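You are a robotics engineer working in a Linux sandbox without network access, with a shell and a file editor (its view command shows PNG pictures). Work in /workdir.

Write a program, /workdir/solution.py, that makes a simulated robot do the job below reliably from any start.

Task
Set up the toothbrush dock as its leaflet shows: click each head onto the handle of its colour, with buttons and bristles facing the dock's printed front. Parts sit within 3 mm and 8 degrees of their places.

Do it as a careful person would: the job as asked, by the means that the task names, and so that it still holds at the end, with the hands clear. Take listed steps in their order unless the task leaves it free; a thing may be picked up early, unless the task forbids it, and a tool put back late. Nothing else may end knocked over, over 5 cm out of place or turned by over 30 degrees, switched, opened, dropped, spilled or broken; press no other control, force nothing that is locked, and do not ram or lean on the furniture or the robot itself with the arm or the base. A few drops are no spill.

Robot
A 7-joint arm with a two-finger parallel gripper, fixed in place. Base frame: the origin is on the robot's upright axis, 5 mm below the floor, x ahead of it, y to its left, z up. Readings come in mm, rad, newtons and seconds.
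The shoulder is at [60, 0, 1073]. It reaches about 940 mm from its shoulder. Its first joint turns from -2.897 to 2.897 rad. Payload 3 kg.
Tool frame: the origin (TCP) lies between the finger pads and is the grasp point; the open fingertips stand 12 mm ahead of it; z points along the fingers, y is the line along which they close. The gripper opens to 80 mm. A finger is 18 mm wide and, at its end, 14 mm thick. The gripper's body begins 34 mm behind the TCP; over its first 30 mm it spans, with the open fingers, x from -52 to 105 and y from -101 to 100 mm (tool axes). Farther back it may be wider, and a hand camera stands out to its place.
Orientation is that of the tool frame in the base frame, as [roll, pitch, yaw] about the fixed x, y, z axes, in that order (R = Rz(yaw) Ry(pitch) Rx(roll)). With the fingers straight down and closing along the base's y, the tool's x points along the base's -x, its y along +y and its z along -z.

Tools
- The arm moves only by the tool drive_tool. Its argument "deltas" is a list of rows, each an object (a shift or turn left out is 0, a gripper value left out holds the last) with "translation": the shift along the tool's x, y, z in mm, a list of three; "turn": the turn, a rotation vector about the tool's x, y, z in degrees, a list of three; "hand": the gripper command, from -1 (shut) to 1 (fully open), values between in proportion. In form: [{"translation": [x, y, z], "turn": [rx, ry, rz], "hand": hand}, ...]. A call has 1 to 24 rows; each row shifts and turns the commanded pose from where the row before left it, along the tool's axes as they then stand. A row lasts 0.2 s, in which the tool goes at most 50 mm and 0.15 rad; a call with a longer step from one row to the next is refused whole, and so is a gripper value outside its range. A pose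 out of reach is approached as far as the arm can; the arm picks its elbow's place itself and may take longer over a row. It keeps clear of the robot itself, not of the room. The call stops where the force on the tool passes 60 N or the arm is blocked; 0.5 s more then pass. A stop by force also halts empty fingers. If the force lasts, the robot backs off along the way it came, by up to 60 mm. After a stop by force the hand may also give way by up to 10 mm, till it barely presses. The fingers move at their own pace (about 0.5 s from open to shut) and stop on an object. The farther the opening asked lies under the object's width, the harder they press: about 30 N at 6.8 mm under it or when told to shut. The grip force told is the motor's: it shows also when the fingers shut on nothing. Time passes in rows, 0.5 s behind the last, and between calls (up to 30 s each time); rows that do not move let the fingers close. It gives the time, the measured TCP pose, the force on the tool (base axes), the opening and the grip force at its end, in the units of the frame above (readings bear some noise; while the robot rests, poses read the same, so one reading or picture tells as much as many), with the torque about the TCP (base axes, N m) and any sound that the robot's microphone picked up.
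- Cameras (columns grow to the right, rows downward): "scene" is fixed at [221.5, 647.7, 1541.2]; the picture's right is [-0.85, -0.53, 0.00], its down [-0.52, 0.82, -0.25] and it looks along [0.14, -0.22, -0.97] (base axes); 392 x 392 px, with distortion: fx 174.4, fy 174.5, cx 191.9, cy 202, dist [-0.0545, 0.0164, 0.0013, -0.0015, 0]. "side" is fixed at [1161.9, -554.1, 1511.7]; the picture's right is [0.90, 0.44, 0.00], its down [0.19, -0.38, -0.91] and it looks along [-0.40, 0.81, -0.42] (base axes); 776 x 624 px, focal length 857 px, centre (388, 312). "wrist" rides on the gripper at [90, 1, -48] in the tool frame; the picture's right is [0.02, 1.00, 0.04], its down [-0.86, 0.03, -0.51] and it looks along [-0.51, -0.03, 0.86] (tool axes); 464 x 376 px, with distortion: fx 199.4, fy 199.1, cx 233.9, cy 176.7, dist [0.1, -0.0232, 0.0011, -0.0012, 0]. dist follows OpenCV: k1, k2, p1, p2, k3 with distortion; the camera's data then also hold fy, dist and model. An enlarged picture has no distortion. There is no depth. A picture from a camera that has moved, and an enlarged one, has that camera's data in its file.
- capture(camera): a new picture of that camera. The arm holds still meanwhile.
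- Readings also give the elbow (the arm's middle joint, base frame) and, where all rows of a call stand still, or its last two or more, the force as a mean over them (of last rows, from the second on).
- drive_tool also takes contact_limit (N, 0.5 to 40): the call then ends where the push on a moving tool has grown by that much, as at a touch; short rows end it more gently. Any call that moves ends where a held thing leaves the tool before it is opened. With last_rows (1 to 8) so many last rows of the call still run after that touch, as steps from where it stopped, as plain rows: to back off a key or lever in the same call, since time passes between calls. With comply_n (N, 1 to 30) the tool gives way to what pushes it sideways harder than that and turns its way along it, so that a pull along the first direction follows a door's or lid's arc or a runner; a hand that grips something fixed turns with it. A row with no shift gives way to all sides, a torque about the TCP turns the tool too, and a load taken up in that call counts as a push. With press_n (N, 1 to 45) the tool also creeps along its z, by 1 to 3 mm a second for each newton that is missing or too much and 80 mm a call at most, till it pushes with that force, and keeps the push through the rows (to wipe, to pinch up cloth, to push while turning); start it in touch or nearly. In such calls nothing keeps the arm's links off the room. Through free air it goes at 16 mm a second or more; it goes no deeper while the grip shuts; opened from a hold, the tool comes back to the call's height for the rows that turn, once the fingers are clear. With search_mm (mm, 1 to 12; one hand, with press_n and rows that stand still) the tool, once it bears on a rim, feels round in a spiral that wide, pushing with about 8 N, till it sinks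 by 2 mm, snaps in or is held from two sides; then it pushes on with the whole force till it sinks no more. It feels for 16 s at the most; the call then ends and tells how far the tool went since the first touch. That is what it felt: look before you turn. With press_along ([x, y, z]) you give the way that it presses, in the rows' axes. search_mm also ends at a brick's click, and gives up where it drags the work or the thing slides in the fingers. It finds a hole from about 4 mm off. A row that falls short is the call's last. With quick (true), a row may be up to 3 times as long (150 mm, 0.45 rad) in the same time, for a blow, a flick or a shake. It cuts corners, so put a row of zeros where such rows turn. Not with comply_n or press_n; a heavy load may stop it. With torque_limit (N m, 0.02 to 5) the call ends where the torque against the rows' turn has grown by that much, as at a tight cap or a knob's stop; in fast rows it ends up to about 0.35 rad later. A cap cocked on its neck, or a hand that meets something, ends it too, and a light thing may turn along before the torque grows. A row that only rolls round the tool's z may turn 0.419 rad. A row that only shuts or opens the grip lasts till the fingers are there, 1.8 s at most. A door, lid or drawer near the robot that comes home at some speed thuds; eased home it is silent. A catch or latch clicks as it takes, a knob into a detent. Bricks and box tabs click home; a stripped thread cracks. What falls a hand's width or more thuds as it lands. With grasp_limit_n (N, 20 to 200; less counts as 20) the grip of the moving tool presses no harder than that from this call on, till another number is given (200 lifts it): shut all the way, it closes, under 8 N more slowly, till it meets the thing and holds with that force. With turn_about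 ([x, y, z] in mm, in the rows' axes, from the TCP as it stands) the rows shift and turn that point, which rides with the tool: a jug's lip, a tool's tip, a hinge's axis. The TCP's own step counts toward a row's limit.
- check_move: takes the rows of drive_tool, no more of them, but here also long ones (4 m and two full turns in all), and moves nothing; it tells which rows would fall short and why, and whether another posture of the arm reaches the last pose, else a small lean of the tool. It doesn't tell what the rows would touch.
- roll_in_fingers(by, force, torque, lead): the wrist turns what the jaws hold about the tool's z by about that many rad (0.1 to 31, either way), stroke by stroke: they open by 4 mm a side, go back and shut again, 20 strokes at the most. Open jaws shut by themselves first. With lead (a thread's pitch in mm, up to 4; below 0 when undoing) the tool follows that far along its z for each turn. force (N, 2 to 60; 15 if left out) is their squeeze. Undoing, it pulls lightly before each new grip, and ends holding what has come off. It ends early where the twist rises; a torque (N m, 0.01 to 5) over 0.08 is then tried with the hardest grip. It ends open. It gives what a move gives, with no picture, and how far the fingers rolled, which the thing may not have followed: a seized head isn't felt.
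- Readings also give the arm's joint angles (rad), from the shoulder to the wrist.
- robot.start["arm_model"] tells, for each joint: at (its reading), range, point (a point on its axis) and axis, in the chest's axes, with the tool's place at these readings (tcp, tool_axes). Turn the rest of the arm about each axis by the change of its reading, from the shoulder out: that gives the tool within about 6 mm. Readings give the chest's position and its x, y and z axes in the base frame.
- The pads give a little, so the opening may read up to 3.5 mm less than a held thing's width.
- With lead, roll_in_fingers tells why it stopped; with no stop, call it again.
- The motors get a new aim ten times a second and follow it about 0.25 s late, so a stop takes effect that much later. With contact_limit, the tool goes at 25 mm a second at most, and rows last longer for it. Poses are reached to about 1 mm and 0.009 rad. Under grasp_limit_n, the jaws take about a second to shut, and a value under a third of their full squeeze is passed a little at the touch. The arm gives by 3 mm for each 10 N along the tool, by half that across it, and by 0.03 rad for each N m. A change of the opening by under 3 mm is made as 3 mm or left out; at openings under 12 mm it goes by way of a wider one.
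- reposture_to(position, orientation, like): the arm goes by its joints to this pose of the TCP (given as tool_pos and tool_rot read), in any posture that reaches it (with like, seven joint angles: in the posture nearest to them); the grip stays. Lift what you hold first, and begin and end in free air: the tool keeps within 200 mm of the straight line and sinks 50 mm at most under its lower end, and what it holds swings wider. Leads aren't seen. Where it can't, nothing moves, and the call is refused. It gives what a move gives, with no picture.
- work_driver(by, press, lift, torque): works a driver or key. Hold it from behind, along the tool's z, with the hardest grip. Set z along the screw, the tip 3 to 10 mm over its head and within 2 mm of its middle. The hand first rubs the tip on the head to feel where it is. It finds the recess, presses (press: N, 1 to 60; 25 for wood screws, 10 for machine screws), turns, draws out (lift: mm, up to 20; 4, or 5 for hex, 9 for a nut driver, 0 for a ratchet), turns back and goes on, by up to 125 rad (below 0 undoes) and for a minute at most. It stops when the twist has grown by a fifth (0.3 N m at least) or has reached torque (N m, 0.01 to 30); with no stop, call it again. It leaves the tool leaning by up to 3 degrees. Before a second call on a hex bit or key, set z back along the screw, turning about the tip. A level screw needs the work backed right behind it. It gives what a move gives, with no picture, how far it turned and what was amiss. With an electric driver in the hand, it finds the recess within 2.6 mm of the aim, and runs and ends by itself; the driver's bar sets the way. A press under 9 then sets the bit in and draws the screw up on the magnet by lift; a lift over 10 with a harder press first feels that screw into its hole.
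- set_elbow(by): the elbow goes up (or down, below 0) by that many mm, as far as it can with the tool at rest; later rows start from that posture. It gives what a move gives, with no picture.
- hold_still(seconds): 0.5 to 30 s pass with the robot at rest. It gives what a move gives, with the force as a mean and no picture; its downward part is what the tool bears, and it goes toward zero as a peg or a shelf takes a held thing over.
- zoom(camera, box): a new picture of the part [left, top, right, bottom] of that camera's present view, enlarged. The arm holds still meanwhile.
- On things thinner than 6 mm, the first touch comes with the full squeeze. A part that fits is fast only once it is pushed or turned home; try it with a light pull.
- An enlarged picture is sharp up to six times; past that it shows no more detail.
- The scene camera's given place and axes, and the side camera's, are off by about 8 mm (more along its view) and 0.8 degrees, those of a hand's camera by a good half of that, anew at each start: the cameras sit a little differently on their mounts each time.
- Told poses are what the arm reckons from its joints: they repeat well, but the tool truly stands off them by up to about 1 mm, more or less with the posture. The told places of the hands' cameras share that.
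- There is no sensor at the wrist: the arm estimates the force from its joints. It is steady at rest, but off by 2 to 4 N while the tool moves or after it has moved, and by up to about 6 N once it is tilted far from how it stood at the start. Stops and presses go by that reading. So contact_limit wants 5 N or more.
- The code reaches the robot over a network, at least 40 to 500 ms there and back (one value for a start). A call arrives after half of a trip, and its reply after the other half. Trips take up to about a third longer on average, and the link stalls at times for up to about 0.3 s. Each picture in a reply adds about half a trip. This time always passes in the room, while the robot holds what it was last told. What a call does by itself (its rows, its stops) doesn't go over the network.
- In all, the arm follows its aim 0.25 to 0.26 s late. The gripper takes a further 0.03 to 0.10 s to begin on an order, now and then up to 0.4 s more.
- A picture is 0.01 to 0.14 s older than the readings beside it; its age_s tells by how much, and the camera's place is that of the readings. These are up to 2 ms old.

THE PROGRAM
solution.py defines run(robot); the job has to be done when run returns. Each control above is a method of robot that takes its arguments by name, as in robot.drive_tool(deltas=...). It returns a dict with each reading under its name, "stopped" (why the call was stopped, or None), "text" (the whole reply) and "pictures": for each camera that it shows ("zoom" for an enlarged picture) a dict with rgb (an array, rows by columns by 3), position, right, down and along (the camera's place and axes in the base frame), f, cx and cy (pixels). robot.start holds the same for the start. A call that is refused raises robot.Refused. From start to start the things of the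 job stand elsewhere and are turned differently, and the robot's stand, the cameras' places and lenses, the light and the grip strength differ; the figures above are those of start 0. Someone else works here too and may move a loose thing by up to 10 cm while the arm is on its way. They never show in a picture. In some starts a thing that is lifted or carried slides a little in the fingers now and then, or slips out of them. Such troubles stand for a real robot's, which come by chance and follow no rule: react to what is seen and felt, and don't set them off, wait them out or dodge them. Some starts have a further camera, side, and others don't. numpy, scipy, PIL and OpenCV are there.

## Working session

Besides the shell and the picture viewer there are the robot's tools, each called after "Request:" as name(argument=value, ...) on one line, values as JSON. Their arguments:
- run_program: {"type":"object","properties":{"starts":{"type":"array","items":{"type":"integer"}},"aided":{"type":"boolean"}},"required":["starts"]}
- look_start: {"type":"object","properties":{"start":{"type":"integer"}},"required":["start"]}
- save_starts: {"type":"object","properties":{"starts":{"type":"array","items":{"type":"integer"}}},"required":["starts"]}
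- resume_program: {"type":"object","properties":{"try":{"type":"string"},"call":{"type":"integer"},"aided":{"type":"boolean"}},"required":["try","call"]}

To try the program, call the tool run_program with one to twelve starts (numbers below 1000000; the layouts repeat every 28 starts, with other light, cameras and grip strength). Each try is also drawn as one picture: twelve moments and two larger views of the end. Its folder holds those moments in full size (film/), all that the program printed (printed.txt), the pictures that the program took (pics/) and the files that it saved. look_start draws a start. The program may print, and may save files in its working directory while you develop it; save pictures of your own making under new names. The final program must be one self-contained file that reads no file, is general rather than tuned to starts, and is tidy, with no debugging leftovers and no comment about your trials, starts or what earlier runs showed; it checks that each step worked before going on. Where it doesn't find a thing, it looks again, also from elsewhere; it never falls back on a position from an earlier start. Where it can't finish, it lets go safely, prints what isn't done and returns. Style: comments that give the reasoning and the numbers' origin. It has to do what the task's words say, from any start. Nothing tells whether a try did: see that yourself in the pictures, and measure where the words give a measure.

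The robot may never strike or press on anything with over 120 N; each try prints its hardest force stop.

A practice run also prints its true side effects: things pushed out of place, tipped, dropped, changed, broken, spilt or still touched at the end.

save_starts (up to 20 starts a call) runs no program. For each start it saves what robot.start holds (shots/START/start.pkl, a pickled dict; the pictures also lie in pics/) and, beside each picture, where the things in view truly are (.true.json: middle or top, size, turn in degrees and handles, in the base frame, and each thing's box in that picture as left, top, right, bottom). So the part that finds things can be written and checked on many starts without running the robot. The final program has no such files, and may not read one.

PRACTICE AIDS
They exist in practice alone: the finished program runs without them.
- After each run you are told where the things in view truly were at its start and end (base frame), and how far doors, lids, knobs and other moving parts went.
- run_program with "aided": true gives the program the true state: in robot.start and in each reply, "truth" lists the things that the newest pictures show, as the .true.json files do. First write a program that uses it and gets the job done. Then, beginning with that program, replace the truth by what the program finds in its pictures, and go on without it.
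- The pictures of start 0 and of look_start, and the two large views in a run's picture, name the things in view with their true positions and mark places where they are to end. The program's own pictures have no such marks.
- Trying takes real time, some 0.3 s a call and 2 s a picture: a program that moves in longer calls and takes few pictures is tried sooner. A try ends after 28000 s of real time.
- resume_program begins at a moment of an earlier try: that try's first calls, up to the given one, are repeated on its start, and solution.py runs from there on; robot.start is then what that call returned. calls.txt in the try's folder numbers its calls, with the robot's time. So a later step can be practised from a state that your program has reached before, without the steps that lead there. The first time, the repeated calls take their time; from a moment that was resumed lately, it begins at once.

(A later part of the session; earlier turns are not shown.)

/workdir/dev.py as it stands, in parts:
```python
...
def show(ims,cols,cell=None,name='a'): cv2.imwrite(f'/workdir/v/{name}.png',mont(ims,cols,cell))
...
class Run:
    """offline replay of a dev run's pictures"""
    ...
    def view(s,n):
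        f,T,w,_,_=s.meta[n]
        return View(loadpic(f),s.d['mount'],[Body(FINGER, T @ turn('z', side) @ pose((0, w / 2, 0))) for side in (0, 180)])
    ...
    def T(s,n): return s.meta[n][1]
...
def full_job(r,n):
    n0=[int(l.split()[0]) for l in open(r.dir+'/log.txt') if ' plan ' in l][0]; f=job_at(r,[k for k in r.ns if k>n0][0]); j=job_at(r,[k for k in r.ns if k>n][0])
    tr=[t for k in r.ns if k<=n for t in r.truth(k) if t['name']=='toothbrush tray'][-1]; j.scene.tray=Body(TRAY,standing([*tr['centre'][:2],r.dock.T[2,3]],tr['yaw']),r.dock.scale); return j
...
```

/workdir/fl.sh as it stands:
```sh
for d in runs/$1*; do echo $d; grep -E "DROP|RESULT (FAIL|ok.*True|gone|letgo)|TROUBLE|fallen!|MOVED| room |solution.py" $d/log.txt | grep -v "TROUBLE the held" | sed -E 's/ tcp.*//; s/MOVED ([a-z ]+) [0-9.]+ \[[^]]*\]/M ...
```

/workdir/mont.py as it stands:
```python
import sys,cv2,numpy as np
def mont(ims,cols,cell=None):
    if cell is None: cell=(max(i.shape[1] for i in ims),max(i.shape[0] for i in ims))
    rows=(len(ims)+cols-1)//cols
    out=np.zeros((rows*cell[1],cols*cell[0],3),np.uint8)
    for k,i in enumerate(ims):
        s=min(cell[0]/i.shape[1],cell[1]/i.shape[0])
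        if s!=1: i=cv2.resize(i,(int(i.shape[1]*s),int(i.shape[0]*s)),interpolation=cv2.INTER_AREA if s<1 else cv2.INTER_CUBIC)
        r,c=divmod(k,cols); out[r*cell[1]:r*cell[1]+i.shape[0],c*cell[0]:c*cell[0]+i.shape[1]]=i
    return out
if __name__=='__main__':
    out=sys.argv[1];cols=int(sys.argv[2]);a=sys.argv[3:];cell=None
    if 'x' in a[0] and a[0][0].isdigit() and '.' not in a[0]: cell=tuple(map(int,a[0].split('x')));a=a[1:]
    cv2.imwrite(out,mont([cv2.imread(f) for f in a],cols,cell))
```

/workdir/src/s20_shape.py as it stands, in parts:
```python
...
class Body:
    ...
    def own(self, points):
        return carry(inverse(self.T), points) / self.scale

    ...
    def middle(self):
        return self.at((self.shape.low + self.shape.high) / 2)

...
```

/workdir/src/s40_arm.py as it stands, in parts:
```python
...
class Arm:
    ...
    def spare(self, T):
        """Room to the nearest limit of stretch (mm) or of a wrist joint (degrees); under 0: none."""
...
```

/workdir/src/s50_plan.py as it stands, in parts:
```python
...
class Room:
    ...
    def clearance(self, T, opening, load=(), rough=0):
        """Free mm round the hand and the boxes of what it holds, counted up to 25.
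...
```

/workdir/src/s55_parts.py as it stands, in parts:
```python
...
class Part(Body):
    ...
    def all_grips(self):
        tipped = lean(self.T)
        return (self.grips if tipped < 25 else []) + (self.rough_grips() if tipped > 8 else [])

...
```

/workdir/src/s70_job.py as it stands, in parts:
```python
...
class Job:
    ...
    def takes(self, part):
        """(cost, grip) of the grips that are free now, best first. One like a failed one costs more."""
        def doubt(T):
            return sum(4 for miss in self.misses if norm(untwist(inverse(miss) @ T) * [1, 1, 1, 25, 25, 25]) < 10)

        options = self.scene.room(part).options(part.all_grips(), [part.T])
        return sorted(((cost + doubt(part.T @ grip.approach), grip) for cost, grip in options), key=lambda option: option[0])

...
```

Request:
run_program(starts=[30,33,36,38], aided=true)

```text
start 30: the program ran to its end; ended at 2801 s after 1110 calls; force stops 0; side effects: none; picture: runs/026_start30/film.png
truly, at the start (base frame, mm): toothbrush dock middle [641.0, 296.0, 848.0], turned -38.0 degrees; teal toothbrush handle middle [457.0, 607.0, 900.0], turned -103.0 degrees; pink toothbrush handle middle [422.0, 657.0, 900.0], turned -121.0 degrees; yellow brush head middle [362.0, 590.0, 862.0], turned 148.0 degrees; yellow brush head middle [345.0, 547.0, 862.0], turned -5.0 degrees; clear brush cover middle [482.0, 531.0, 870.0], turned 21.0 degrees; floss box middle [455.0, 465.0, 851.0], turned 174.0 degrees; toothpaste tube middle [464.0, 426.0, 884.0], turned -33.0 degrees; rinse cup middle [525.0, 484.0, 865.0], turned -16.0 degrees; teal brush head middle [401.0, 536.0, 862.0], turned -75.0 degrees; pink brush head middle [417.0, 507.0, 862.0],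 turned -129.0 degrees; toothbrush tray middle [440.0, 544.0, 836.0], turned -56.0 degrees; scale tare button middle [549.0, 633.0, 845.0], slid to -0.0 (shut 0.0, open 2.0)
truly, at the end (base frame, mm): toothbrush dock middle [641.0, 296.0, 848.0], turned -38.0 degrees; teal toothbrush handle middle [465.0, 608.0, 900.0], turned -103.0 degrees; pink toothbrush handle middle [431.0, 658.0, 900.0], turned -120.0 degrees; yellow brush head middle [722.0, 260.0, 886.0], turned -29.0 degrees; yellow brush head middle [625.0, 254.0, 850.0], turned -77.0 degrees; clear brush cover middle [714.0, 269.0, 885.0], turned -39.0 degrees; floss box middle [573.0, 307.0, 867.0], turned -69.0 degrees; toothpaste tube middle [607.0, 280.0, 900.0], turned -38.0 degrees; rinse cup middle [426.0, 577.0, 865.0], turned -24.0 degrees; teal brush head middle [410.0, 537.0, 862.0], turned -76.0 degrees; pink brush head middle [386.0, 619.0, 862.0], turned 79.0 degrees; print key middle [836.0, 464.0, 870.0], slid to -0.0 (shut 0.0, open 2.0); next name key middle [847.0, 496.0, 870.0], slid to -0.0 (shut 0.0, open 2.0); tumbler middle [651.0, 567.0, 869.0], turned -13.0 degrees
truly, parts that move: scale tare button slides from 0 (shut) to 2 (open) mm: -0 at the start, -0 to -0 on the way, -0 at the end; left drawer slides from 0 (shut) to 340 (open) mm: 57.7 at the start, 57.7 to 57.7 on the way, 57.7 at the end; print key slides from 0 (shut) to 2 (open) mm: -0 at the start, -0 to -0 on the way, -0 at the end; next name key slides from 0 (shut) to 2 (open) mm: -0 at the start, -0 to -0 on the way, -0 at the end; printer power key slides from 0 (shut) to 2 (open) mm: -0 at the start, -0 to -0 on the way, -0 at the end; thermometer key slides from 0 (shut) to 2 (open) mm: -0 at the start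, -0 to -0 on the way, -0 at the end; tape cover turns from 0 (shut) to 115 (open) degrees: -0 at the start, -0 to -0 on the way, -0 at the end
Not done: the right yellow head has not been seen in its place.
Not done: the left yellow head has not been seen in its place.
Not done: the cover has not been seen in its place.
Not done: the toothpaste tube has not been seen in its place.
Not done: the floss box has not been seen in its place.
Not done: the cup has not been seen in its place.
Not done: the teal handle has not been seen in its place.
Not done: the pink handle has not been seen in its place.
Not done: the teal head has not been seen in its place.
Not done: the pink head has not been seen in its place.

start 33: the program ran to its end; ended at 820 s after 383 calls; force stops 2, the hardest at 233 N; side effects: dock spare was dropped, not set down; picture: runs/026_start33/film.png
truly, at the start (base frame, mm): toothbrush dock middle [664.0, 219.0, 841.0], turned -56.0 degrees; teal toothbrush handle middle [471.0, 558.0, 897.0], turned -99.0 degrees; pink toothbrush handle middle [426.0, 605.0, 897.0], turned -112.0 degrees; yellow brush head middle [326.0, 535.0, 856.0], turned 161.0 degrees; yellow brush head middle [356.0, 499.0, 856.0], turned -3.0 degrees; clear brush cover middle [493.0, 498.0, 864.0], turned -170.0 degrees; floss box middle [474.0, 398.0, 844.0], turned -77.0 degrees; toothpaste tube middle [510.0, 367.0, 880.0], turned -174.0 degrees; rinse cup middle [578.0, 432.0, 859.0], turned -125.0 degrees; teal brush head middle [405.0, 456.0, 856.0], turned -61.0 degrees; pink brush head middle [445.0, 429.0, 856.0], turned -136.0 degrees
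truly, at the end (base frame, mm): toothbrush dock middle [664.0, 219.0, 841.0], turned -56.0 degrees; teal toothbrush handle middle [471.0, 558.0, 897.0], turned -99.0 degrees; pink toothbrush handle middle [426.0, 605.0, 897.0], turned -112.0 degrees; yellow brush head middle [700.0, 148.0, 845.0], turned 21.0 degrees; yellow brush head middle [600.0, 174.0, 835.0], turned -176.0 degrees; clear brush cover middle [730.0, 167.0, 881.0], turned 124.0 degrees; floss box middle [474.0, 398.0, 844.0], turned -77.0 degrees; toothpaste tube middle [510.0, 367.0, 880.0], turned -174.0 degrees; rinse cup middle [578.0, 432.0, 859.0], turned -125.0 degrees; teal brush head middle [405.0, 456.0, 856.0], turned -61.0 degrees; pink brush head middle [445.0, 429.0, 856.0], turned -136.0 degrees; print key middle [847.0, 255.0, 861.0], slid to -0.0 (shut 0.0, open 2.0); next name key middle [845.0, 289.0, 861.0], slid to -0.0 (shut 0.0, open 2.0); printer power key middle [843.0, 323.0, 861.0], slid to -0.0 (shut 0.0, open 2.0); thermometer key middle [919.0, 102.0, 828.0], slid to -0.0 (shut 0.0, open 1.0); label printer middle [902.0, 274.0, 839.0], turned -86.0 degrees
truly, parts that move: print key slides from 0 (shut) to 2 (open) mm: -0 at the start, -0 to -0 on the way, -0 at the end; next name key slides from 0 (shut) to 2 (open) mm: -0 at the start, -0 to -0 on the way, -0 at the end; printer power key slides from 0 (shut) to 2 (open) mm: -0 at the start, -0 to -0 on the way, -0 at the end; left drawer slides from 0 (shut) to 340 (open) mm: 0 at the start, 0 to 0 on the way, 0 at the end; scale tare button slides from 0 (shut) to 2 (open) mm: -0 at the start, -0 to -0 on the way, -0 at the end; tape cover turns from 0 (shut) to 115 (open) degrees: -0 at the start, -0 to -0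 on the way, -0 at the end; thermometer key slides from 0 (shut) to 1 (open) mm: -0 at the start, -0 to -0 on the way, -0 at the end
Not done: the right yellow head has not been seen in its place.
Not done: the left yellow head has not been seen in its place.
Not done: the toothpaste tube has not been seen in its place.
Not done: the floss box has not been seen in its place.
Not done: the cup has not been seen in its place.
Not done: the teal handle has not been seen in its place.
Not done: the pink handle has not been seen in its place.
Not done: the teal head has not been seen in its place.
Not done: the pink head has not been seen in its place.

start 36: the program ran to its end; ended at 1037 s after 534 calls; force stops 0; side effects: none; picture: runs/026_start36/film.png
truly, at the start (base frame, mm): toothbrush dock middle [671.0, 310.0, 845.0], turned -52.0 degrees; teal toothbrush handle middle [435.0, 609.0, 895.0], turned -90.0 degrees; pink toothbrush handle middle [391.0, 649.0, 895.0], turned -149.0 degrees; yellow brush head middle [399.0, 502.0, 858.0], turned -122.0 degrees; yellow brush head middle [361.0, 563.0, 858.0], turned 17.0 degrees; clear brush cover middle [482.0, 556.0, 865.0], turned 57.0 degrees; floss box middle [456.0, 484.0, 847.0], turned 138.0 degrees; toothpaste tube middle [483.0, 440.0, 879.0], turned -9.0 degrees; rinse cup middle [531.0, 497.0, 861.0], turned 121.0 degrees; teal brush head middle [380.0, 528.0, 858.0], turned -74.0 degrees; pink brush head middle [342.0, 585.0, 858.0], turned 163.0 degrees
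truly, at the end (base frame, mm): toothbrush dock middle [668.0, 308.0, 845.0], turned -54.0 degrees; teal toothbrush handle middle [435.0, 609.0, 895.0], turned -90.0 degrees; pink toothbrush handle middle [391.0, 649.0, 895.0], turned -149.0 degrees; yellow brush head middle [721.0, 271.0, 881.0], turned -53.0 degrees; yellow brush head middle [632.0, 302.0, 849.0], turned -173.0 degrees; clear brush cover middle [584.0, 470.0, 839.0], turned 133.0 degrees; floss box middle [456.0, 484.0, 847.0], turned 138.0 degrees; toothpaste tube middle [365.0, 595.0, 879.0], turned -157.0 degrees; rinse cup middle [525.0, 502.0, 861.0], turned 119.0 degrees; teal brush head middle [380.0, 528.0, 858.0], turned -75.0 degrees; pink brush head middle [608.0, 335.0, 873.0], turned 36.0 degrees; printer power key middle [869.0, 420.0, 867.0], slid to -0.0 (shut 0.0, open 2.0); next name key middle [892.0, 395.0, 867.0], slid to -0.0 (shut 0.0, open 2.0); print key middle [915.0, 369.0, 867.0], slid to -0.0 (shut 0.0, open 2.0); tumbler middle [733.0, 566.0, 866.0], turned -73.0 degrees; teaspoon middle [795.0, 494.0, 830.0], turned 64.0 degrees
truly, parts that move: scale tare button slides from 0 (shut) to 2 (open) mm: -0 at the start, -0 to -0 on the way, -0 at the end; print key slides from 0 (shut) to 2 (open) mm: -0 at the start, -0 to -0 on the way, -0 at the end; left drawer slides from 0 (shut) to 340 (open) mm: 0 at the start, 0 to 0 on the way, 0 at the end; printer power key slides from 0 (shut) to 2 (open) mm: -0 at the start, -0 to -0 on the way, -0 at the end; next name key slides from 0 (shut) to 2 (open) mm: -0 at the start, -0 to -0 on the way, -0 at the end; thermometer key slides from 0 (shut) to 2 (open) mm: -0 at the start, -0 to -0 on the way, -0 at the end
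Not done: the right yellow head has not been seen in its place.
Not done: the cover has not been seen in its place.
Not done: the toothpaste tube has not been seen in its place.
Not done: the floss box has not been seen in its place.
Not done: the cup has not been seen in its place.
Not done: the teal handle has not been seen in its place.
Not done: the pink handle has not been seen in its place.
Not done: the teal head has not been seen in its place.
Not done: the pink head has not been seen in its place.

start 38: the program ran to its end; ended at 1194 s after 521 calls; force stops 0; side effects: dock spare on the floor; picture: runs/026_start38/film.png
truly, at the start (base frame, mm): toothbrush dock middle [567.0, 545.0, 837.0], turned -48.0 degrees; teal toothbrush handle middle [250.0, 798.0, 892.0], turned -128.0 degrees; pink toothbrush handle middle [195.0, 834.0, 892.0], turned -129.0 degrees; yellow brush head middle [126.0, 764.0, 851.0], turned 170.0 degrees; yellow brush head middle [157.0, 712.0, 851.0], turned 13.0 degrees; clear brush cover middle [312.0, 747.0, 859.0], turned -103.0 degrees; floss box middle [293.0, 653.0, 840.0], turned -19.0 degrees; toothpaste tube middle [329.0, 621.0, 875.0], turned -78.0 degrees; rinse cup middle [375.0, 720.0, 854.0], turned -142.0 degrees; teal brush head middle [216.0, 670.0, 851.0], turned -124.0 degrees; pink brush head middle [216.0, 706.0, 851.0], turned -59.0 degrees
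truly, at the end (base frame, mm): toothbrush dock middle [568.0, 544.0, 837.0], turned -48.0 degrees; teal toothbrush handle middle [250.0, 788.0, 892.0], turned -131.0 degrees; pink toothbrush handle middle [342.0, 663.0, 892.0], turned -136.0 degrees; yellow brush head middle [529.0, 533.0, 838.0], turned -42.0 degrees; yellow brush head middle [206.0, 104.0, 0.0], turned 77.0 degrees; clear brush cover middle [863.0, 430.0, 832.0], turned 89.0 degrees; floss box middle [292.0, 647.0, 840.0], turned -19.0 degrees; toothpaste tube middle [331.0, 611.0, 875.0], turned -76.0 degrees; rinse cup middle [373.0, 715.0, 854.0], turned -142.0 degrees; teal brush head middle [217.0, 672.0, 851.0], turned -109.0 degrees; pink brush head middle [217.0, 699.0, 851.0], turned -60.0 degrees; print key middle [698.0, 688.0, 857.0], slid to -0.0 (shut 0.0, open 2.0); next name key middle [671.0, 708.0, 857.0], slid to -0.0 (shut 0.0, open 2.0); printer power key middle [644.0, 729.0, 857.0], slid to -0.0 (shut 0.0, open 2.0); label printer middle [719.0, 742.0, 834.0], turned -38.0 degrees; teaspoon middle [567.0, 752.0, 819.0], turned 58.0 degrees
truly, parts that move: next name key slides from 0 (shut) to 2 (open) mm: -0 at the start, -0 to -0 on the way, -0 at the end; printer power key slides from 0 (shut) to 2 (open) mm: -0 at the start, -0 to -0 on the way, -0 at the end; print key slides from 0 (shut) to 2 (open) mm: -0 at the start, -0 to -0 on the way, -0 at the end; left drawer slides from 0 (shut) to 340 (open) mm: 37 at the start, 37 to 37 on the way, 37 at the end; scale tare button slides from 0 (shut) to 2 (open) mm: -0 at the start, -0 to -0 on the way, -0 at the end; soap dispenser pump slides from 0 (shut) to 13 (open) mm: -0 at the start, -0 to -0 on the way, -0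 at the end
Not done: the right yellow head has not been seen in its place.
Not done: the left yellow head has not been seen in its place.
Not done: the cover has not been seen in its place.
Not done: the toothpaste tube has not been seen in its place.
Not done: the floss box has not been seen in its place.
Not done: the cup has not been seen in its place.
Not done: the teal handle has not been seen in its place.
Not done: the pink handle has not been seen in its place.
Not done: the teal head has not been seen in its place.
Not done: the pink head has not been seen in its place.
```

```bash
cd /workdir && bash fl.sh 026_start33 130 40; grep -n "!!" runs/026_start33/log.txt | cut -c1-250
```

```text
runs/026_start33
70 DROP right yellow head 34 43 [35.7 11.6 148.3]
77 MOVED yellow brush head [701 148 845] 17 90
100 fallen! right yellow head 5 0.95 err 0.7 1.7 -0.2 yaw -1 tilt 90/90
100 TROUBLE there is no free way to move the right yellow head
107 TROUBLE there is no free way to move the right yellow head
112 TROUBLE there is no free way to move the right yellow head
117 TROUBLE there is no free way to move the right yellow head
118 RESULT FAIL right yellow head True there is no free way to move the right yellow head
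131 DROP left yellow head 22 39 [-116.8 -22.4 148]
138 MOVED yellow brush head [543 250 835] 120 114
163 fallen! left yellow head 5 0.92 err -0.6 1.1 0.3 yaw 1 tilt 113/114
192 MOVED yellow brush head [486 125 1156] -61 87
194 MOVED yellow brush head [448 99 1128] -61 87
196 MOVED yellow brush head [461 162 1156] -61 87
198 MOVED yellow brush head [517 144 1178] -61 87
200 MOVED yellow brush head [520 74 1156] -61 87
203 MOVED yellow brush head [642 185 1030] -120 87
206 MOVED yellow brush head [660 92 1030] -41 86
208 MOVED yellow brush head [765 57 1100] 40 89
210 MOVED yellow brush head [770 226 1178] 121 111
210 fallen! left yellow head 5 0.76 err 0.4 1.7 0.6 yaw -4 tilt 89/90
210 TROUBLE there is no free way to move the left yellow head
215 MOVED yellow brush head [607 222 1063] -95 92
217 MOVED yellow brush head [636 168 1063] -30 92
217 TROUBLE there is no free way to move the left yellow head
222 TROUBLE there is no free way to move the left yellow head
227 TROUBLE there is no free way to move the left yellow head
228 RESULT FAIL left yellow head True there is no free way to move the left yellow head
232 MOVED yellow brush head [600 174 835] -176 70
241 DROP cover 4 39 [-311.1 12.9 113]
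335 RESULT ok cover True 107
347 DROP cover 0 43 [75.8 23.3 63.5]
383 RESULT ok cover True 48
28:71 !! None ['heard: thud']
54:132 !! None ['heard: thud']
70:185 !! stopped in row 2: the force on the tool passed its limit at 180 N (the readings are from after the stop); the commanded pose is now the measured one []
72:187 !! stopped in row 1: the force on the tool passed its limit at 233 N (the readings are from after the stop); the commanded pose is now the measured one []
101:229 !! None ['heard: thud']
107:242 !! None ['heard: thud']
```

```bash
cd /workdir && sed -n '58,78p' runs/026_start33/log.txt | cut -c1-200; sed -n '178,191p' runs/026_start33/calls.txt | cut -c1-220; cat > /tmp/t5.py <<'E'
exec(open('/workdir/dev.py').read())
r=Run('026_start33')
for q in r.d['q']:
    if 170<=q[0]<=191: print(q[0],np.array(q[1]),r.dock.own(q[2]),np.array(q[3]),np.array(q[4]),q[5])
print(r.dock.T[:3,3],[n for n in r.ns if 85<n<195])
show([np.uint8(r.view(n).rgb[...,::-1]) for n in [n for n in r.ns if 92<n<=100][:3]+[n for n in r.ns if 163<n<=191]],3)
E
python3 /tmp/t5.py; ls runs/026_start33/film
```

```text
151 found left yellow head 3 0.45 err 5.4 3.9 21.2 yaw 72 tilt 0/114
151 tray 0.76 [464.3 489.4 817.0] []
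151 fallen? left yellow head 0.87 err -0.9 0.5 0.1 yaw 34 tilt 113/114
157 unwind [0.6 -0.2 0.0 2.1 0.0 1.3 0.0] [0.6 -0.4 0.0 2.2 0.0 1.4 -0.0] 38.1|joint angles: [0.564, -0.436, 0.017, 2.225, 0.007, 1.358, -0.002]|elbow: [10.0, -30.1, 1394.0]|chest position: [-0.0, -0.
163 fallen! left yellow head 5 0.92 err -0.6 1.1 0.3 yaw 1 tilt 113/114
163 plan left yellow head 1 43.30 [121.0 113.4 0.0 0.0 46.2] [-16.9 -65.9 49.5] 113.37
167  see [0.8 0.1 0.4 -0.2 -0.1 -0.3] 0.90 err -1.2 1.7 0.4 yaw 1 tilt 114/114
170  see [0.3 -0.1 -0.2 -0.1 -0.3 -0.3] 0.90 err -1.1 1.8 0.7 yaw 1 tilt 114/114
173  shut 10.50 10.36 53.80
177  held [0.2 -1.2 0.0 -1.6 -0.1 -2.1] 0.76 err -0.4 1.2 -0.5 yaw 13 tilt 115/114 10.20 54.10
179  held [0.5 -1.1 -0.0 -1.4 -0.7 1.3] 0.74 err -1.4 2.3 -0.6 yaw 11 tilt 113/113 10.20 54.30
184    push -3.00 -2.57 1.57 [-0.2 -0.0]
185 !! stopped in row 2: the force on the tool passed its limit at 180 N (the readings are from after the stop); the commanded pose is now the measured one []
185    push -6.00 -1.37 0.40 [-0.7 0.4]
187 !! stopped in row 1: the force on the tool passed its limit at 233 N (the readings are from after the stop); the commanded pose is now the measured one []
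192 MOVED yellow brush head 302.17 [625.0 212.0 863.0] [486.0 125.0 1156.0] -61.00 87 tcp [495.3 131.1 1163.8]
194 MOVED yellow brush head 53.89 [486.0 125.0 1156.0] [448.0 99.0 1128.0] -61.00 87 tcp [457.1 104.9 1135.4]
196 MOVED yellow brush head 44.65 [448.0 99.0 1128.0] [461.0 162.0 1156.0] -61.00 87 tcp [470.3 168.0 1163.5]
198 MOVED yellow brush head 42.50 [461.0 162.0 1156.0] [517.0 144.0 1178.0] -61.00 87 tcp [525.9 150.8 1185.3]
200 MOVED yellow brush head 61.29 [517.0 144.0 1178.0] [520.0 74.0 1156.0] -61.00 87 tcp [528.8 80.4 1163.7]
200 found left yellow head 3 0.24 err -13.6 14.1 28.2 yaw -91 tilt 0/90
178 412.7 s drive_tool
179 412.8 s zoom
180 414.0 s drive_tool
181 414.8 s drive_tool
182 415.5 s drive_tool
183 416.3 s drive_tool
184 417.5 s drive_tool
185 418.5 s drive_tool
186 419.8 s drive_tool
187 420.4 s drive_tool
188 422.8 s drive_tool
189 428.2 s drive_tool
190 429.3 s drive_tool
191 430.1 s drive_tool
171 [ 0.59  0.36 -0.1   2.29  0.08  0.48 -3.37] [-93.79 -89.08  16.64] [-3.14 -0.01  0.66] [ 221.    98.  1340.2] 30.9
172 [ 0.59  0.37 -0.1   2.29  0.08  0.48 -3.37] [-94.18 -88.47  14.83] [-3.14 -0.01  0.66] [ 222.1   99.1 1339.1] 30.9
173 [ 0.59  0.37 -0.1   2.29  0.09  0.48 -3.38] [-94.31 -88.5   14.73] [-3.14 -0.02  0.66] [ 222.1   99.1 1339.1] 10.5
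174 [ 0.59  0.26 -0.1   2.29  0.06  0.57 -3.35] [-94.16 -88.94  57.92] [-3.14 -0.02  0.66] [ 197.8   81.9 1356.8] 10.5
175 [ 0.82  0.37 -0.42  2.09  0.23  0.71 -1.45] [-43.06 -46.79  77.56] [-3.13  0.   -1.45] [ 211.1  112.  1339.9] 10.5
176 [ 0.95  0.5  -0.62  1.97  0.4   0.8  -0.5 ] [-16.38 -25.5   77.37] [ 3.14  0.   -2.54] [ 221.  143. 1318.] 10.2
178 [ 0.88  0.56 -0.55  1.98  0.5   0.72 -0.57] [-16.4  -25.37  40.29] [ 3.1   0.03 -2.55] [ 237.   148.  1304.1] 10.2
180 [ 0.93  0.56 -0.58  1.98  0.45  0.7  -0.52] [-16.69 -25.29  40.48] [-3.12  0.02 -2.54] [ 232.1  155.  1302.9] 10.2
181 [ 0.92  0.56 -0.57  1.99  0.45  0.68 -0.54] [-16.8  -25.45  39.43] [-3.13  0.03 -2.53] [ 233.   154.  1302.9] 10.2
182 [ 0.92  0.56 -0.57  1.99  0.46  0.68 -0.54] [-16.8  -25.45  37.81] [-3.13  0.03 -2.53] [ 234.1  154.1 1303.3] 10.2
183 [ 0.93  0.57 -0.57  1.99  0.45  0.68 -0.53] [-16.27 -25.35  36.19] [-3.12  0.03 -2.54] [ 234.1  155.9 1300.9] 10.2
184 [ 0.92  0.58 -0.56  1.99  0.46  0.67 -0.53] [-16.61 -25.34  32.09] [-3.12  0.03 -2.54] [ 235.   157.2 1300.1] 10.2
185 [ 0.92  0.58 -0.56  1.98  0.46  0.68 -0.53] [-17.19 -25.52  33.24] [-3.12  0.03 -2.54] [ 235.8  157.  1298.9] 10.2
186 [ 0.92  0.58 -0.56  1.99  0.46  0.67 -0.53] [-15.66 -25.64  32.09] [-3.12  0.03 -2.54] [ 235.8  157.  1298.9] 10.2
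187 [ 0.91  0.57 -0.56  1.98  0.46  0.7  -0.54] [-16.23 -26.99  38.1 ] [-3.13  0.02 -2.54] [ 234.9  154.1 1302.2] 20.1
188 [ 0.95  0.49 -0.61  1.99  0.38  0.74 -0.48] [-15.44 -26.14  74.9 ] [-3.12  0.02 -2.53] [ 219.9  141.8 1320.1] 9.9
189 [ 0.99 -0.54 -0.6   2.31 -0.3   1.13 -0.05] [ -20.65 -180.97  330.2 ] [-3.14  0.17 -2.55] [  41.9 -111.9 1379. ] 9.9
190 [ 0.99 -0.54 -0.6   2.31 -0.3   1.13 -0.05] [ -20.44 -180.65  330.29] [-3.14  0.17 -2.55] [  43.  -112.2 1379. ] 9.9
191 [ 0.99 -0.54 -0.6   2.31 -0.3   1.13 -0.05] [ -20.49 -180.73  330.29] [-3.14  0.17 -2.55] [  43.  -112.2 1379. ] 9.9
[664.18 219.93 817.33] [86, 88, 90, 93, 96, 98, 100, 105, 107, 110, 112, 115, 117, 122, 123, 126, 138, 140, 143, 145, 147, 149, 151, 154, 159, 161, 163, 166, 167, 170, 177, 179, 192, 194]
00_0s.png
01_22s.png
02_49s.png
03_111s.png
04_158s.png
05_200s.png
06_257s.png
07_324s.png
08_410s.png
09_541s.png
10_669s.png
11_820s.png
```

View /workdir/v/a.png

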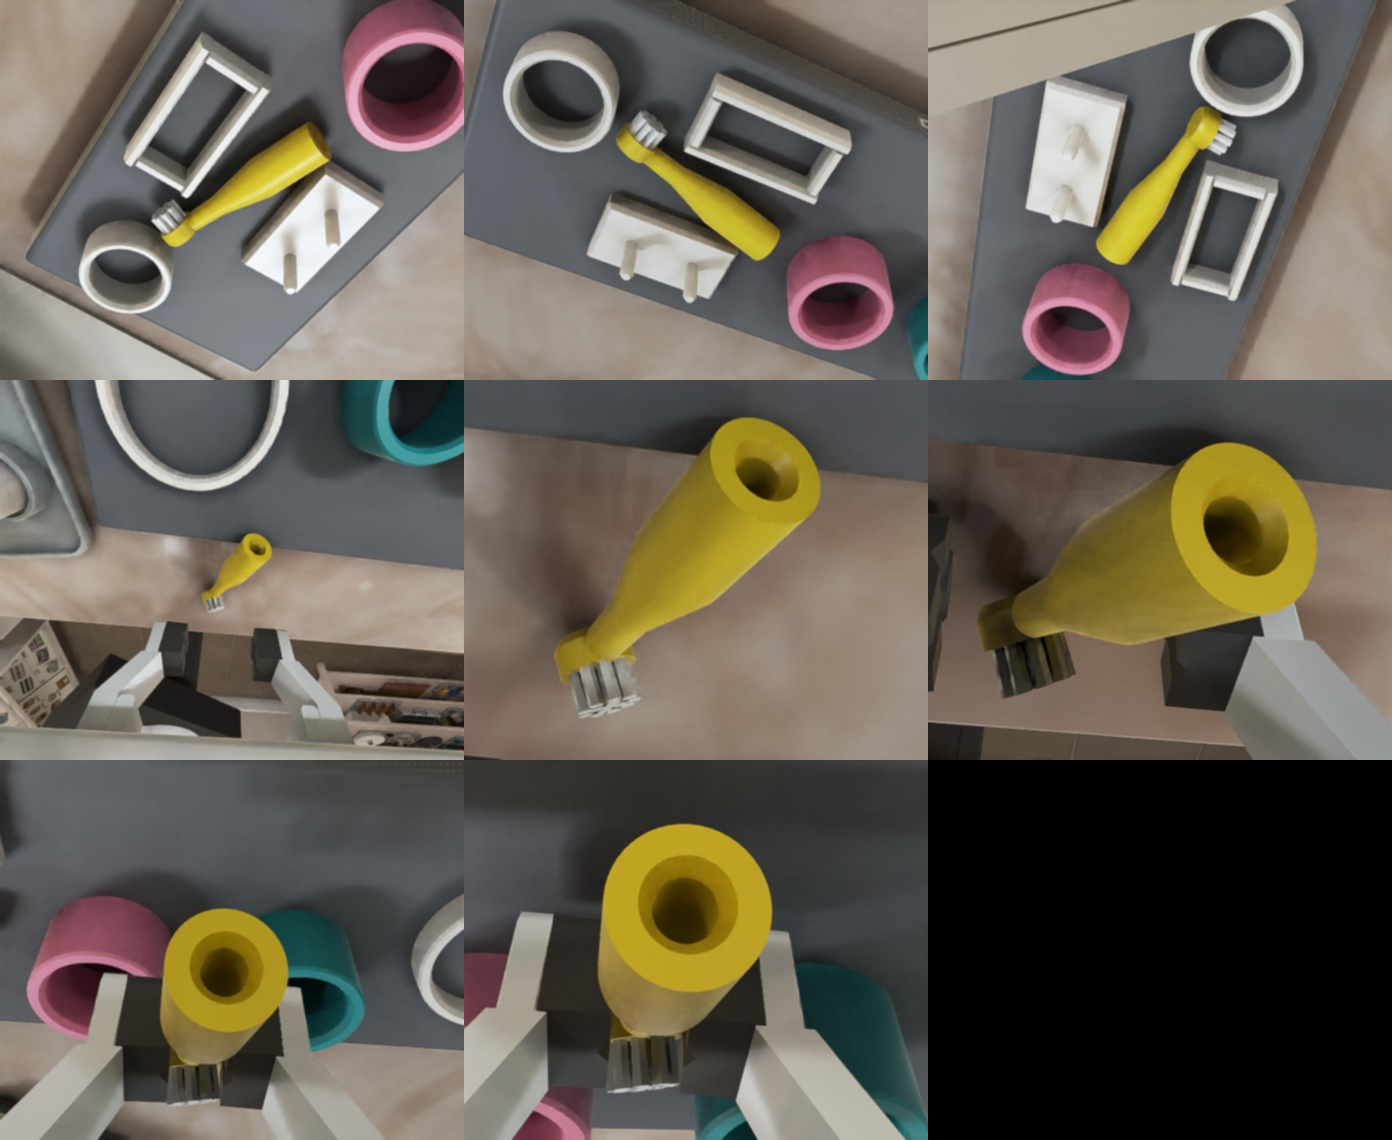

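```bash
cd /workdir && grep -l "passed its limit" runs/*/log.txt; for s in 30 36 38; do bash fl.sh 026_start$s 110 48; done
```

```text
runs/026_start33/log.txt
runs/026_start30
69 DROP right yellow head 21 24 [-111.7 1.3 94.1]
76 MOVED yellow brush head [610 434 833] -55 92
99 fallen! right yellow head 5 0.89 err 1.1 -0 -0 yaw -0 tilt 92/92
99 room cup 8 [30 10 0 0 62.4] [-357.4 83.4 2.7]
155 MOVED yellow brush head [606 280 853] -157 92
173 fallen! right yellow head 5 0.95 err 1 0.1 -0.3 yaw 0 tilt 92/92
282 RESULT ok right yellow head True 226
295 DROP right yellow head 11 34 [-72 32.7 115.8]
302 MOVED yellow brush head [611 344 871] 25 128
326 fallen! right yellow head 5 0.85 err 1.7 -0.7 -0.4 yaw -1 tilt 129/128
361 MOVED yellow brush head [606 282 852] 24 90
379 fallen! right yellow head 5 0.95 err 1.1 -0.2 -0.1 yaw 1 tilt 90/90
449 RESULT ok right yellow head True 167
463 DROP left yellow head 25 33 [3.6 23.9 115.2]
470 MOVED yellow brush head [625 254 850] -77 97
494 fallen! left yellow head 5 0.92 err 1.1 0.2 -0.2 yaw -0 tilt 97/97
494 TROUBLE there is no free way to move the left yellow head
501 TROUBLE there is no free way to move the left yellow head
506 TROUBLE there is no free way to move the left yellow head
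511 TROUBLE there is no free way to move the left yellow head
512 RESULT FAIL left yellow head True there is no free way to move the left yellow head
526 DROP cover 25 32 [-137.3 13.5 74.6]
533 MOVED clear brush cover [498 407 860] -124 93
533 MOVED floss box [462 487 851] 164 0
533 MOVED toothpaste tube [422 476 840] 66 94
556 fallen! toothpaste tube 5 0.86 err 1.6 0.7 -0.5 yaw 0 tilt 94/94
567 fallen! floss box 5 0.89 err 1.6 0.3 -0.2 yaw 0 tilt 1/0
578 fallen! cover 5 0.65 err 22.8 -15.4 -23.3 yaw -0 tilt 4/93
578 room pink head 22 [90 -30 0 0 57.6] [-417.6 90.7 2.7]
606 room floss box 3 [-90 0 0 0 36.1] [-62 -34 20]
635 room cover 44 [90 0 0 0 72.2] [-17.5 -35 20]
644 TROUBLE the cover is no longer where it was
670 fallen! cover 5 0.49 err -74.2 92.4 -42 yaw -88 tilt 72/93
691 fallen! cover 5 0.56 err -2.9 -7.8 -10.6 yaw -34 tilt 94/93
713 fallen! cover 5 0.64 err 21.8 -16.7 -23.6 yaw -1 tilt 5/93
726 TROUBLE the fingers did not close on the toothpaste tube
730 MOVED teal toothbrush handle [464 607 900] -103 0
730 MOVED pink toothbrush handle [431 657 900] -121 0
730 MOVED toothpaste tube [408 474 840] 33 94
730 MOVED rinse cup [425 576 865] -24 0
730 MOVED teal brush head [409 536 862] -76 0
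730 MOVED pink brush head [385 618 862] 79 0
730 MOVED toothbrush tray [449 544 836] -56 0
763 fallen! toothpaste tube 5 0.82 err 0.1 0.1 0.2 yaw 1 tilt 93/94
794 MOVED toothpaste tube [486 513 840] -147 94
812 fallen! toothpaste tube 5 0.94 err 1.4 -0.5 -0.8 yaw 0 tilt 94/94
856 TROUBLE a move ended early (stopped in row 5: the force on the tool changed by as much as was asked; the c
859 MOVED clear brush cover [500 408 860] -128 93
runs/026_start36
56 room pink head 18 [0 -20 0 -2.7 55.7] [-62 -34 20]
98 DROP right yellow head 14 36 [-252.2 -57.8 139.4]
105 MOVED yellow brush head [482 464 858] -7 0
127 room toothpaste tube 45 [0 10 0 0 84.9] [-437.8 -72.4 3.3]
195 RESULT ok right yellow head True 139
208 DROP right yellow head 17 39 [-151.2 -46.9 119.6]
215 MOVED yellow brush head [518 348 830] 171 94
238 fallen! right yellow head 5 0.92 err 0.3 -0.1 -0.9 yaw 0 tilt 94/94
270 MOVED yellow brush head [634 303 849] -173 96
288 fallen! right yellow head 5 0.81 err -1.5 0.4 -2.6 yaw -151 tilt 96/96
288 TROUBLE there is no free way to move the right yellow head
294 TROUBLE there is no free way to move the right yellow head
299 TROUBLE there is no free way to move the right yellow head
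304 TROUBLE there is no free way to move the right yellow head
305 RESULT FAIL right yellow head True there is no free way to move the right yellow head
318 DROP left yellow head 8 30 [-274 -87.3 118.6]
325 MOVED yellow brush head [448 467 858] -113 0
388 RESULT ok left yellow head True 83
401 DROP left yellow head 1 29 [63.4 23.3 96.5]
409 MOVED toothbrush dock [669 309 845] -53 0
473 RESULT ok left yellow head True 85
486 DROP cover 10 28 [-227.5 2.2 121.1]
494 MOVED clear brush cover [584 470 839] 133 90
494 MOVED rinse cup [525 502 861] 119 0
517 fallen! cover 5 0.92 err -0.1 -0.2 -1.7 yaw 0 tilt 89/90
517 TROUBLE there is no free way to move the cover
523 TROUBLE there is no free way to move the cover
528 TROUBLE there is no free way to move the cover
533 TROUBLE there is no free way to move the cover
534 RESULT FAIL cover True there is no free way to move the cover
runs/026_start38
93 DROP right yellow head 3 42 [-438.7 -173 95.6]
101 MOVED yellow brush head [148 803 824] 150 87
127 fallen! right yellow head 5 0.88 err 0.7 0.1 1.5 yaw -180 tilt 88/87
127 room pink handle 123 [-15 -30 0 0 111.8] [-232 -79.3 4.3]
167 MOVED teal toothbrush handle [253 792 892] -130 0
167 MOVED toothpaste tube [330 614 875] -77 0
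167 MOVED rinse cup [375 716 854] -143 0
167 MOVED teal brush head [217 666 851] -126 0
185 MOVED yellow brush head [528 532 838] -41 97
189 MOVED toothbrush tray [261 723 823] -35 0
204 fallen! right yellow head 5 0.94 err 0.9 -0.2 -0.9 yaw -0 tilt 97/97
204 TROUBLE there is no free way to move the right yellow head
210 TROUBLE there is no free way to move the right yellow head
215 TROUBLE there is no free way to move the right yellow head
220 TROUBLE there is no free way to move the right yellow head
221 RESULT FAIL right yellow head True there is no free way to move the right yellow head
234 DROP left yellow head 13 40 [-277.9 -135.5 147]
241 MOVED yellow brush head [210 657 826] 80 87
241 MOVED teal brush head [218 674 851] -117 0
274 fallen! left yellow head 5 0.93 err 0.2 0.1 -0.9 yaw -0 tilt 87/87
289 MOVED teal toothbrush handle [250 788 892] -131 0
289 MOVED pink toothbrush handle [342 663 892] -136 0
289 MOVED clear brush cover [310 741 859] -104 0
289 MOVED floss box [292 647 840] -19 0
289 MOVED toothpaste tube [331 611 875] -76 0
289 MOVED rinse cup [373 715 854] -142 0
289 MOVED pink brush head [217 699 851] -60 0
311 MOVED yellow brush head [463 440 819] 26 90
313 TROUBLE the left yellow head is no longer where it was
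326 MOVED toothbrush tray [259 719 823] -33 0
342 fallen! left yellow head 5 0.97 err 0.2 -0.3 -0.4 yaw -1 tilt 90/90
354 TROUBLE a move ended early (stopped in row 4: the held thing left the tool; the commanded pose is now the 
359 MOVED yellow brush head [206 104 0] 77 94
383 fallen! left yellow head 5 0.94 err 0 0.2 -0.8 yaw 0 tilt 97/97
383 TROUBLE there is no free way to move the left yellow head
389 TROUBLE there is no free way to move the left yellow head
394 TROUBLE there is no free way to move the left yellow head
399 TROUBLE there is no free way to move the left yellow head
400 RESULT FAIL left yellow head True there is no free way to move the left yellow head
404 TROUBLE something near the cover has been moved
443 DROP cover 25 34 [21.3 15.2 168]
450 MOVED clear brush cover [863 430 832] 89 89
504 RESULT gone cover
504 TROUBLE the cover was not found
510 TROUBLE the cover was not found
515 TROUBLE the cover was not found
520 TROUBLE the cover was not found
521 RESULT FAIL cover True the cover was not found
```

```bash
cd /workdir && cat > /tmp/t6.py <<'E'
exec(open('/workdir/dev.py').read())
CASES=[('026_start33',100,'right yellow head'),('026_start30',494,'left yellow head'),('026_start36',288,'right yellow head'),('026_start38',204,'right yellow head'),('026_start36',517,'cover'),('026_start30',578,'cover')]
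if __name__=='__main__':
  ims=[]
  for name,n,pn in CASES:
    r=Run(name); j=full_job(r,n); p=j.P[pn]; t=time.time()
    room=j.scene.room(p); G=p.all_grips()
    cl=sorted([(round(room.clearance(p.T@g.approach,g.opening),1),round(j.arm.spare(p.T@g.approach))) for g in G])[::-1]
    print(name,pn,len(G),len(j.takes(p)),cl[:6],r.dock.own(p.middle()),time.time()-t)
    ims.append(np.uint8(r.view([k for k in r.ns if k<=n][-3]).rgb[...,::-1]))
  show(ims,3)
E
python3 /tmp/t6.py | sed 's/np.float64//g'
```

```text
026_start33 right yellow head 166 0 [((0.8), 22), ((0.5), 23), ((0.4), 28), ((-0.2), 36), ((-1.0), 6), ((-1.7), 25)] [75.47 -8.03 26.77] 1.8351716995239258
026_start30 left yellow head 166 0 [((-0.7), 3), ((-1.3), -4), ((-2.1), 4), ((-2.1), -9), ((-2.4), 41), ((-2.4), -7)] [ 14.08 -43.18  24.75] 1.7011890411376953
026_start36 right yellow head 166 0 [((1.8), 23), ((1.8), 23), ((1.7), 42), ((1.7), 31), ((1.7), 31), ((1.7), 29)] [-18.59 -33.19  28.73] 1.4981436729431152
026_start38 right yellow head 161 0 [((-1.0), 3), ((-1.3), 36), ((-1.3), 20), ((-1.9), 36), ((-1.9), 36), ((-2.3), 23)] [-16.84 -35.47  24.69] 1.486079216003418
026_start36 cover 45 0 [((-3.9), 9), ((-4.9), -59), ((-6.0), 36), ((-6.0), 36), ((-6.3), -52), ((-6.4), 12)] [-191.39   29.01   17.12] 0.45989489555358887
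026_start30 cover 96 48 [((17.4), 25), ((17.4), 25), ((16.4), 22), ((16.4), 21), ((16.0), 30), ((16.0), 30)] [-155.28    0.05   13.81] 0.7108759880065918
```

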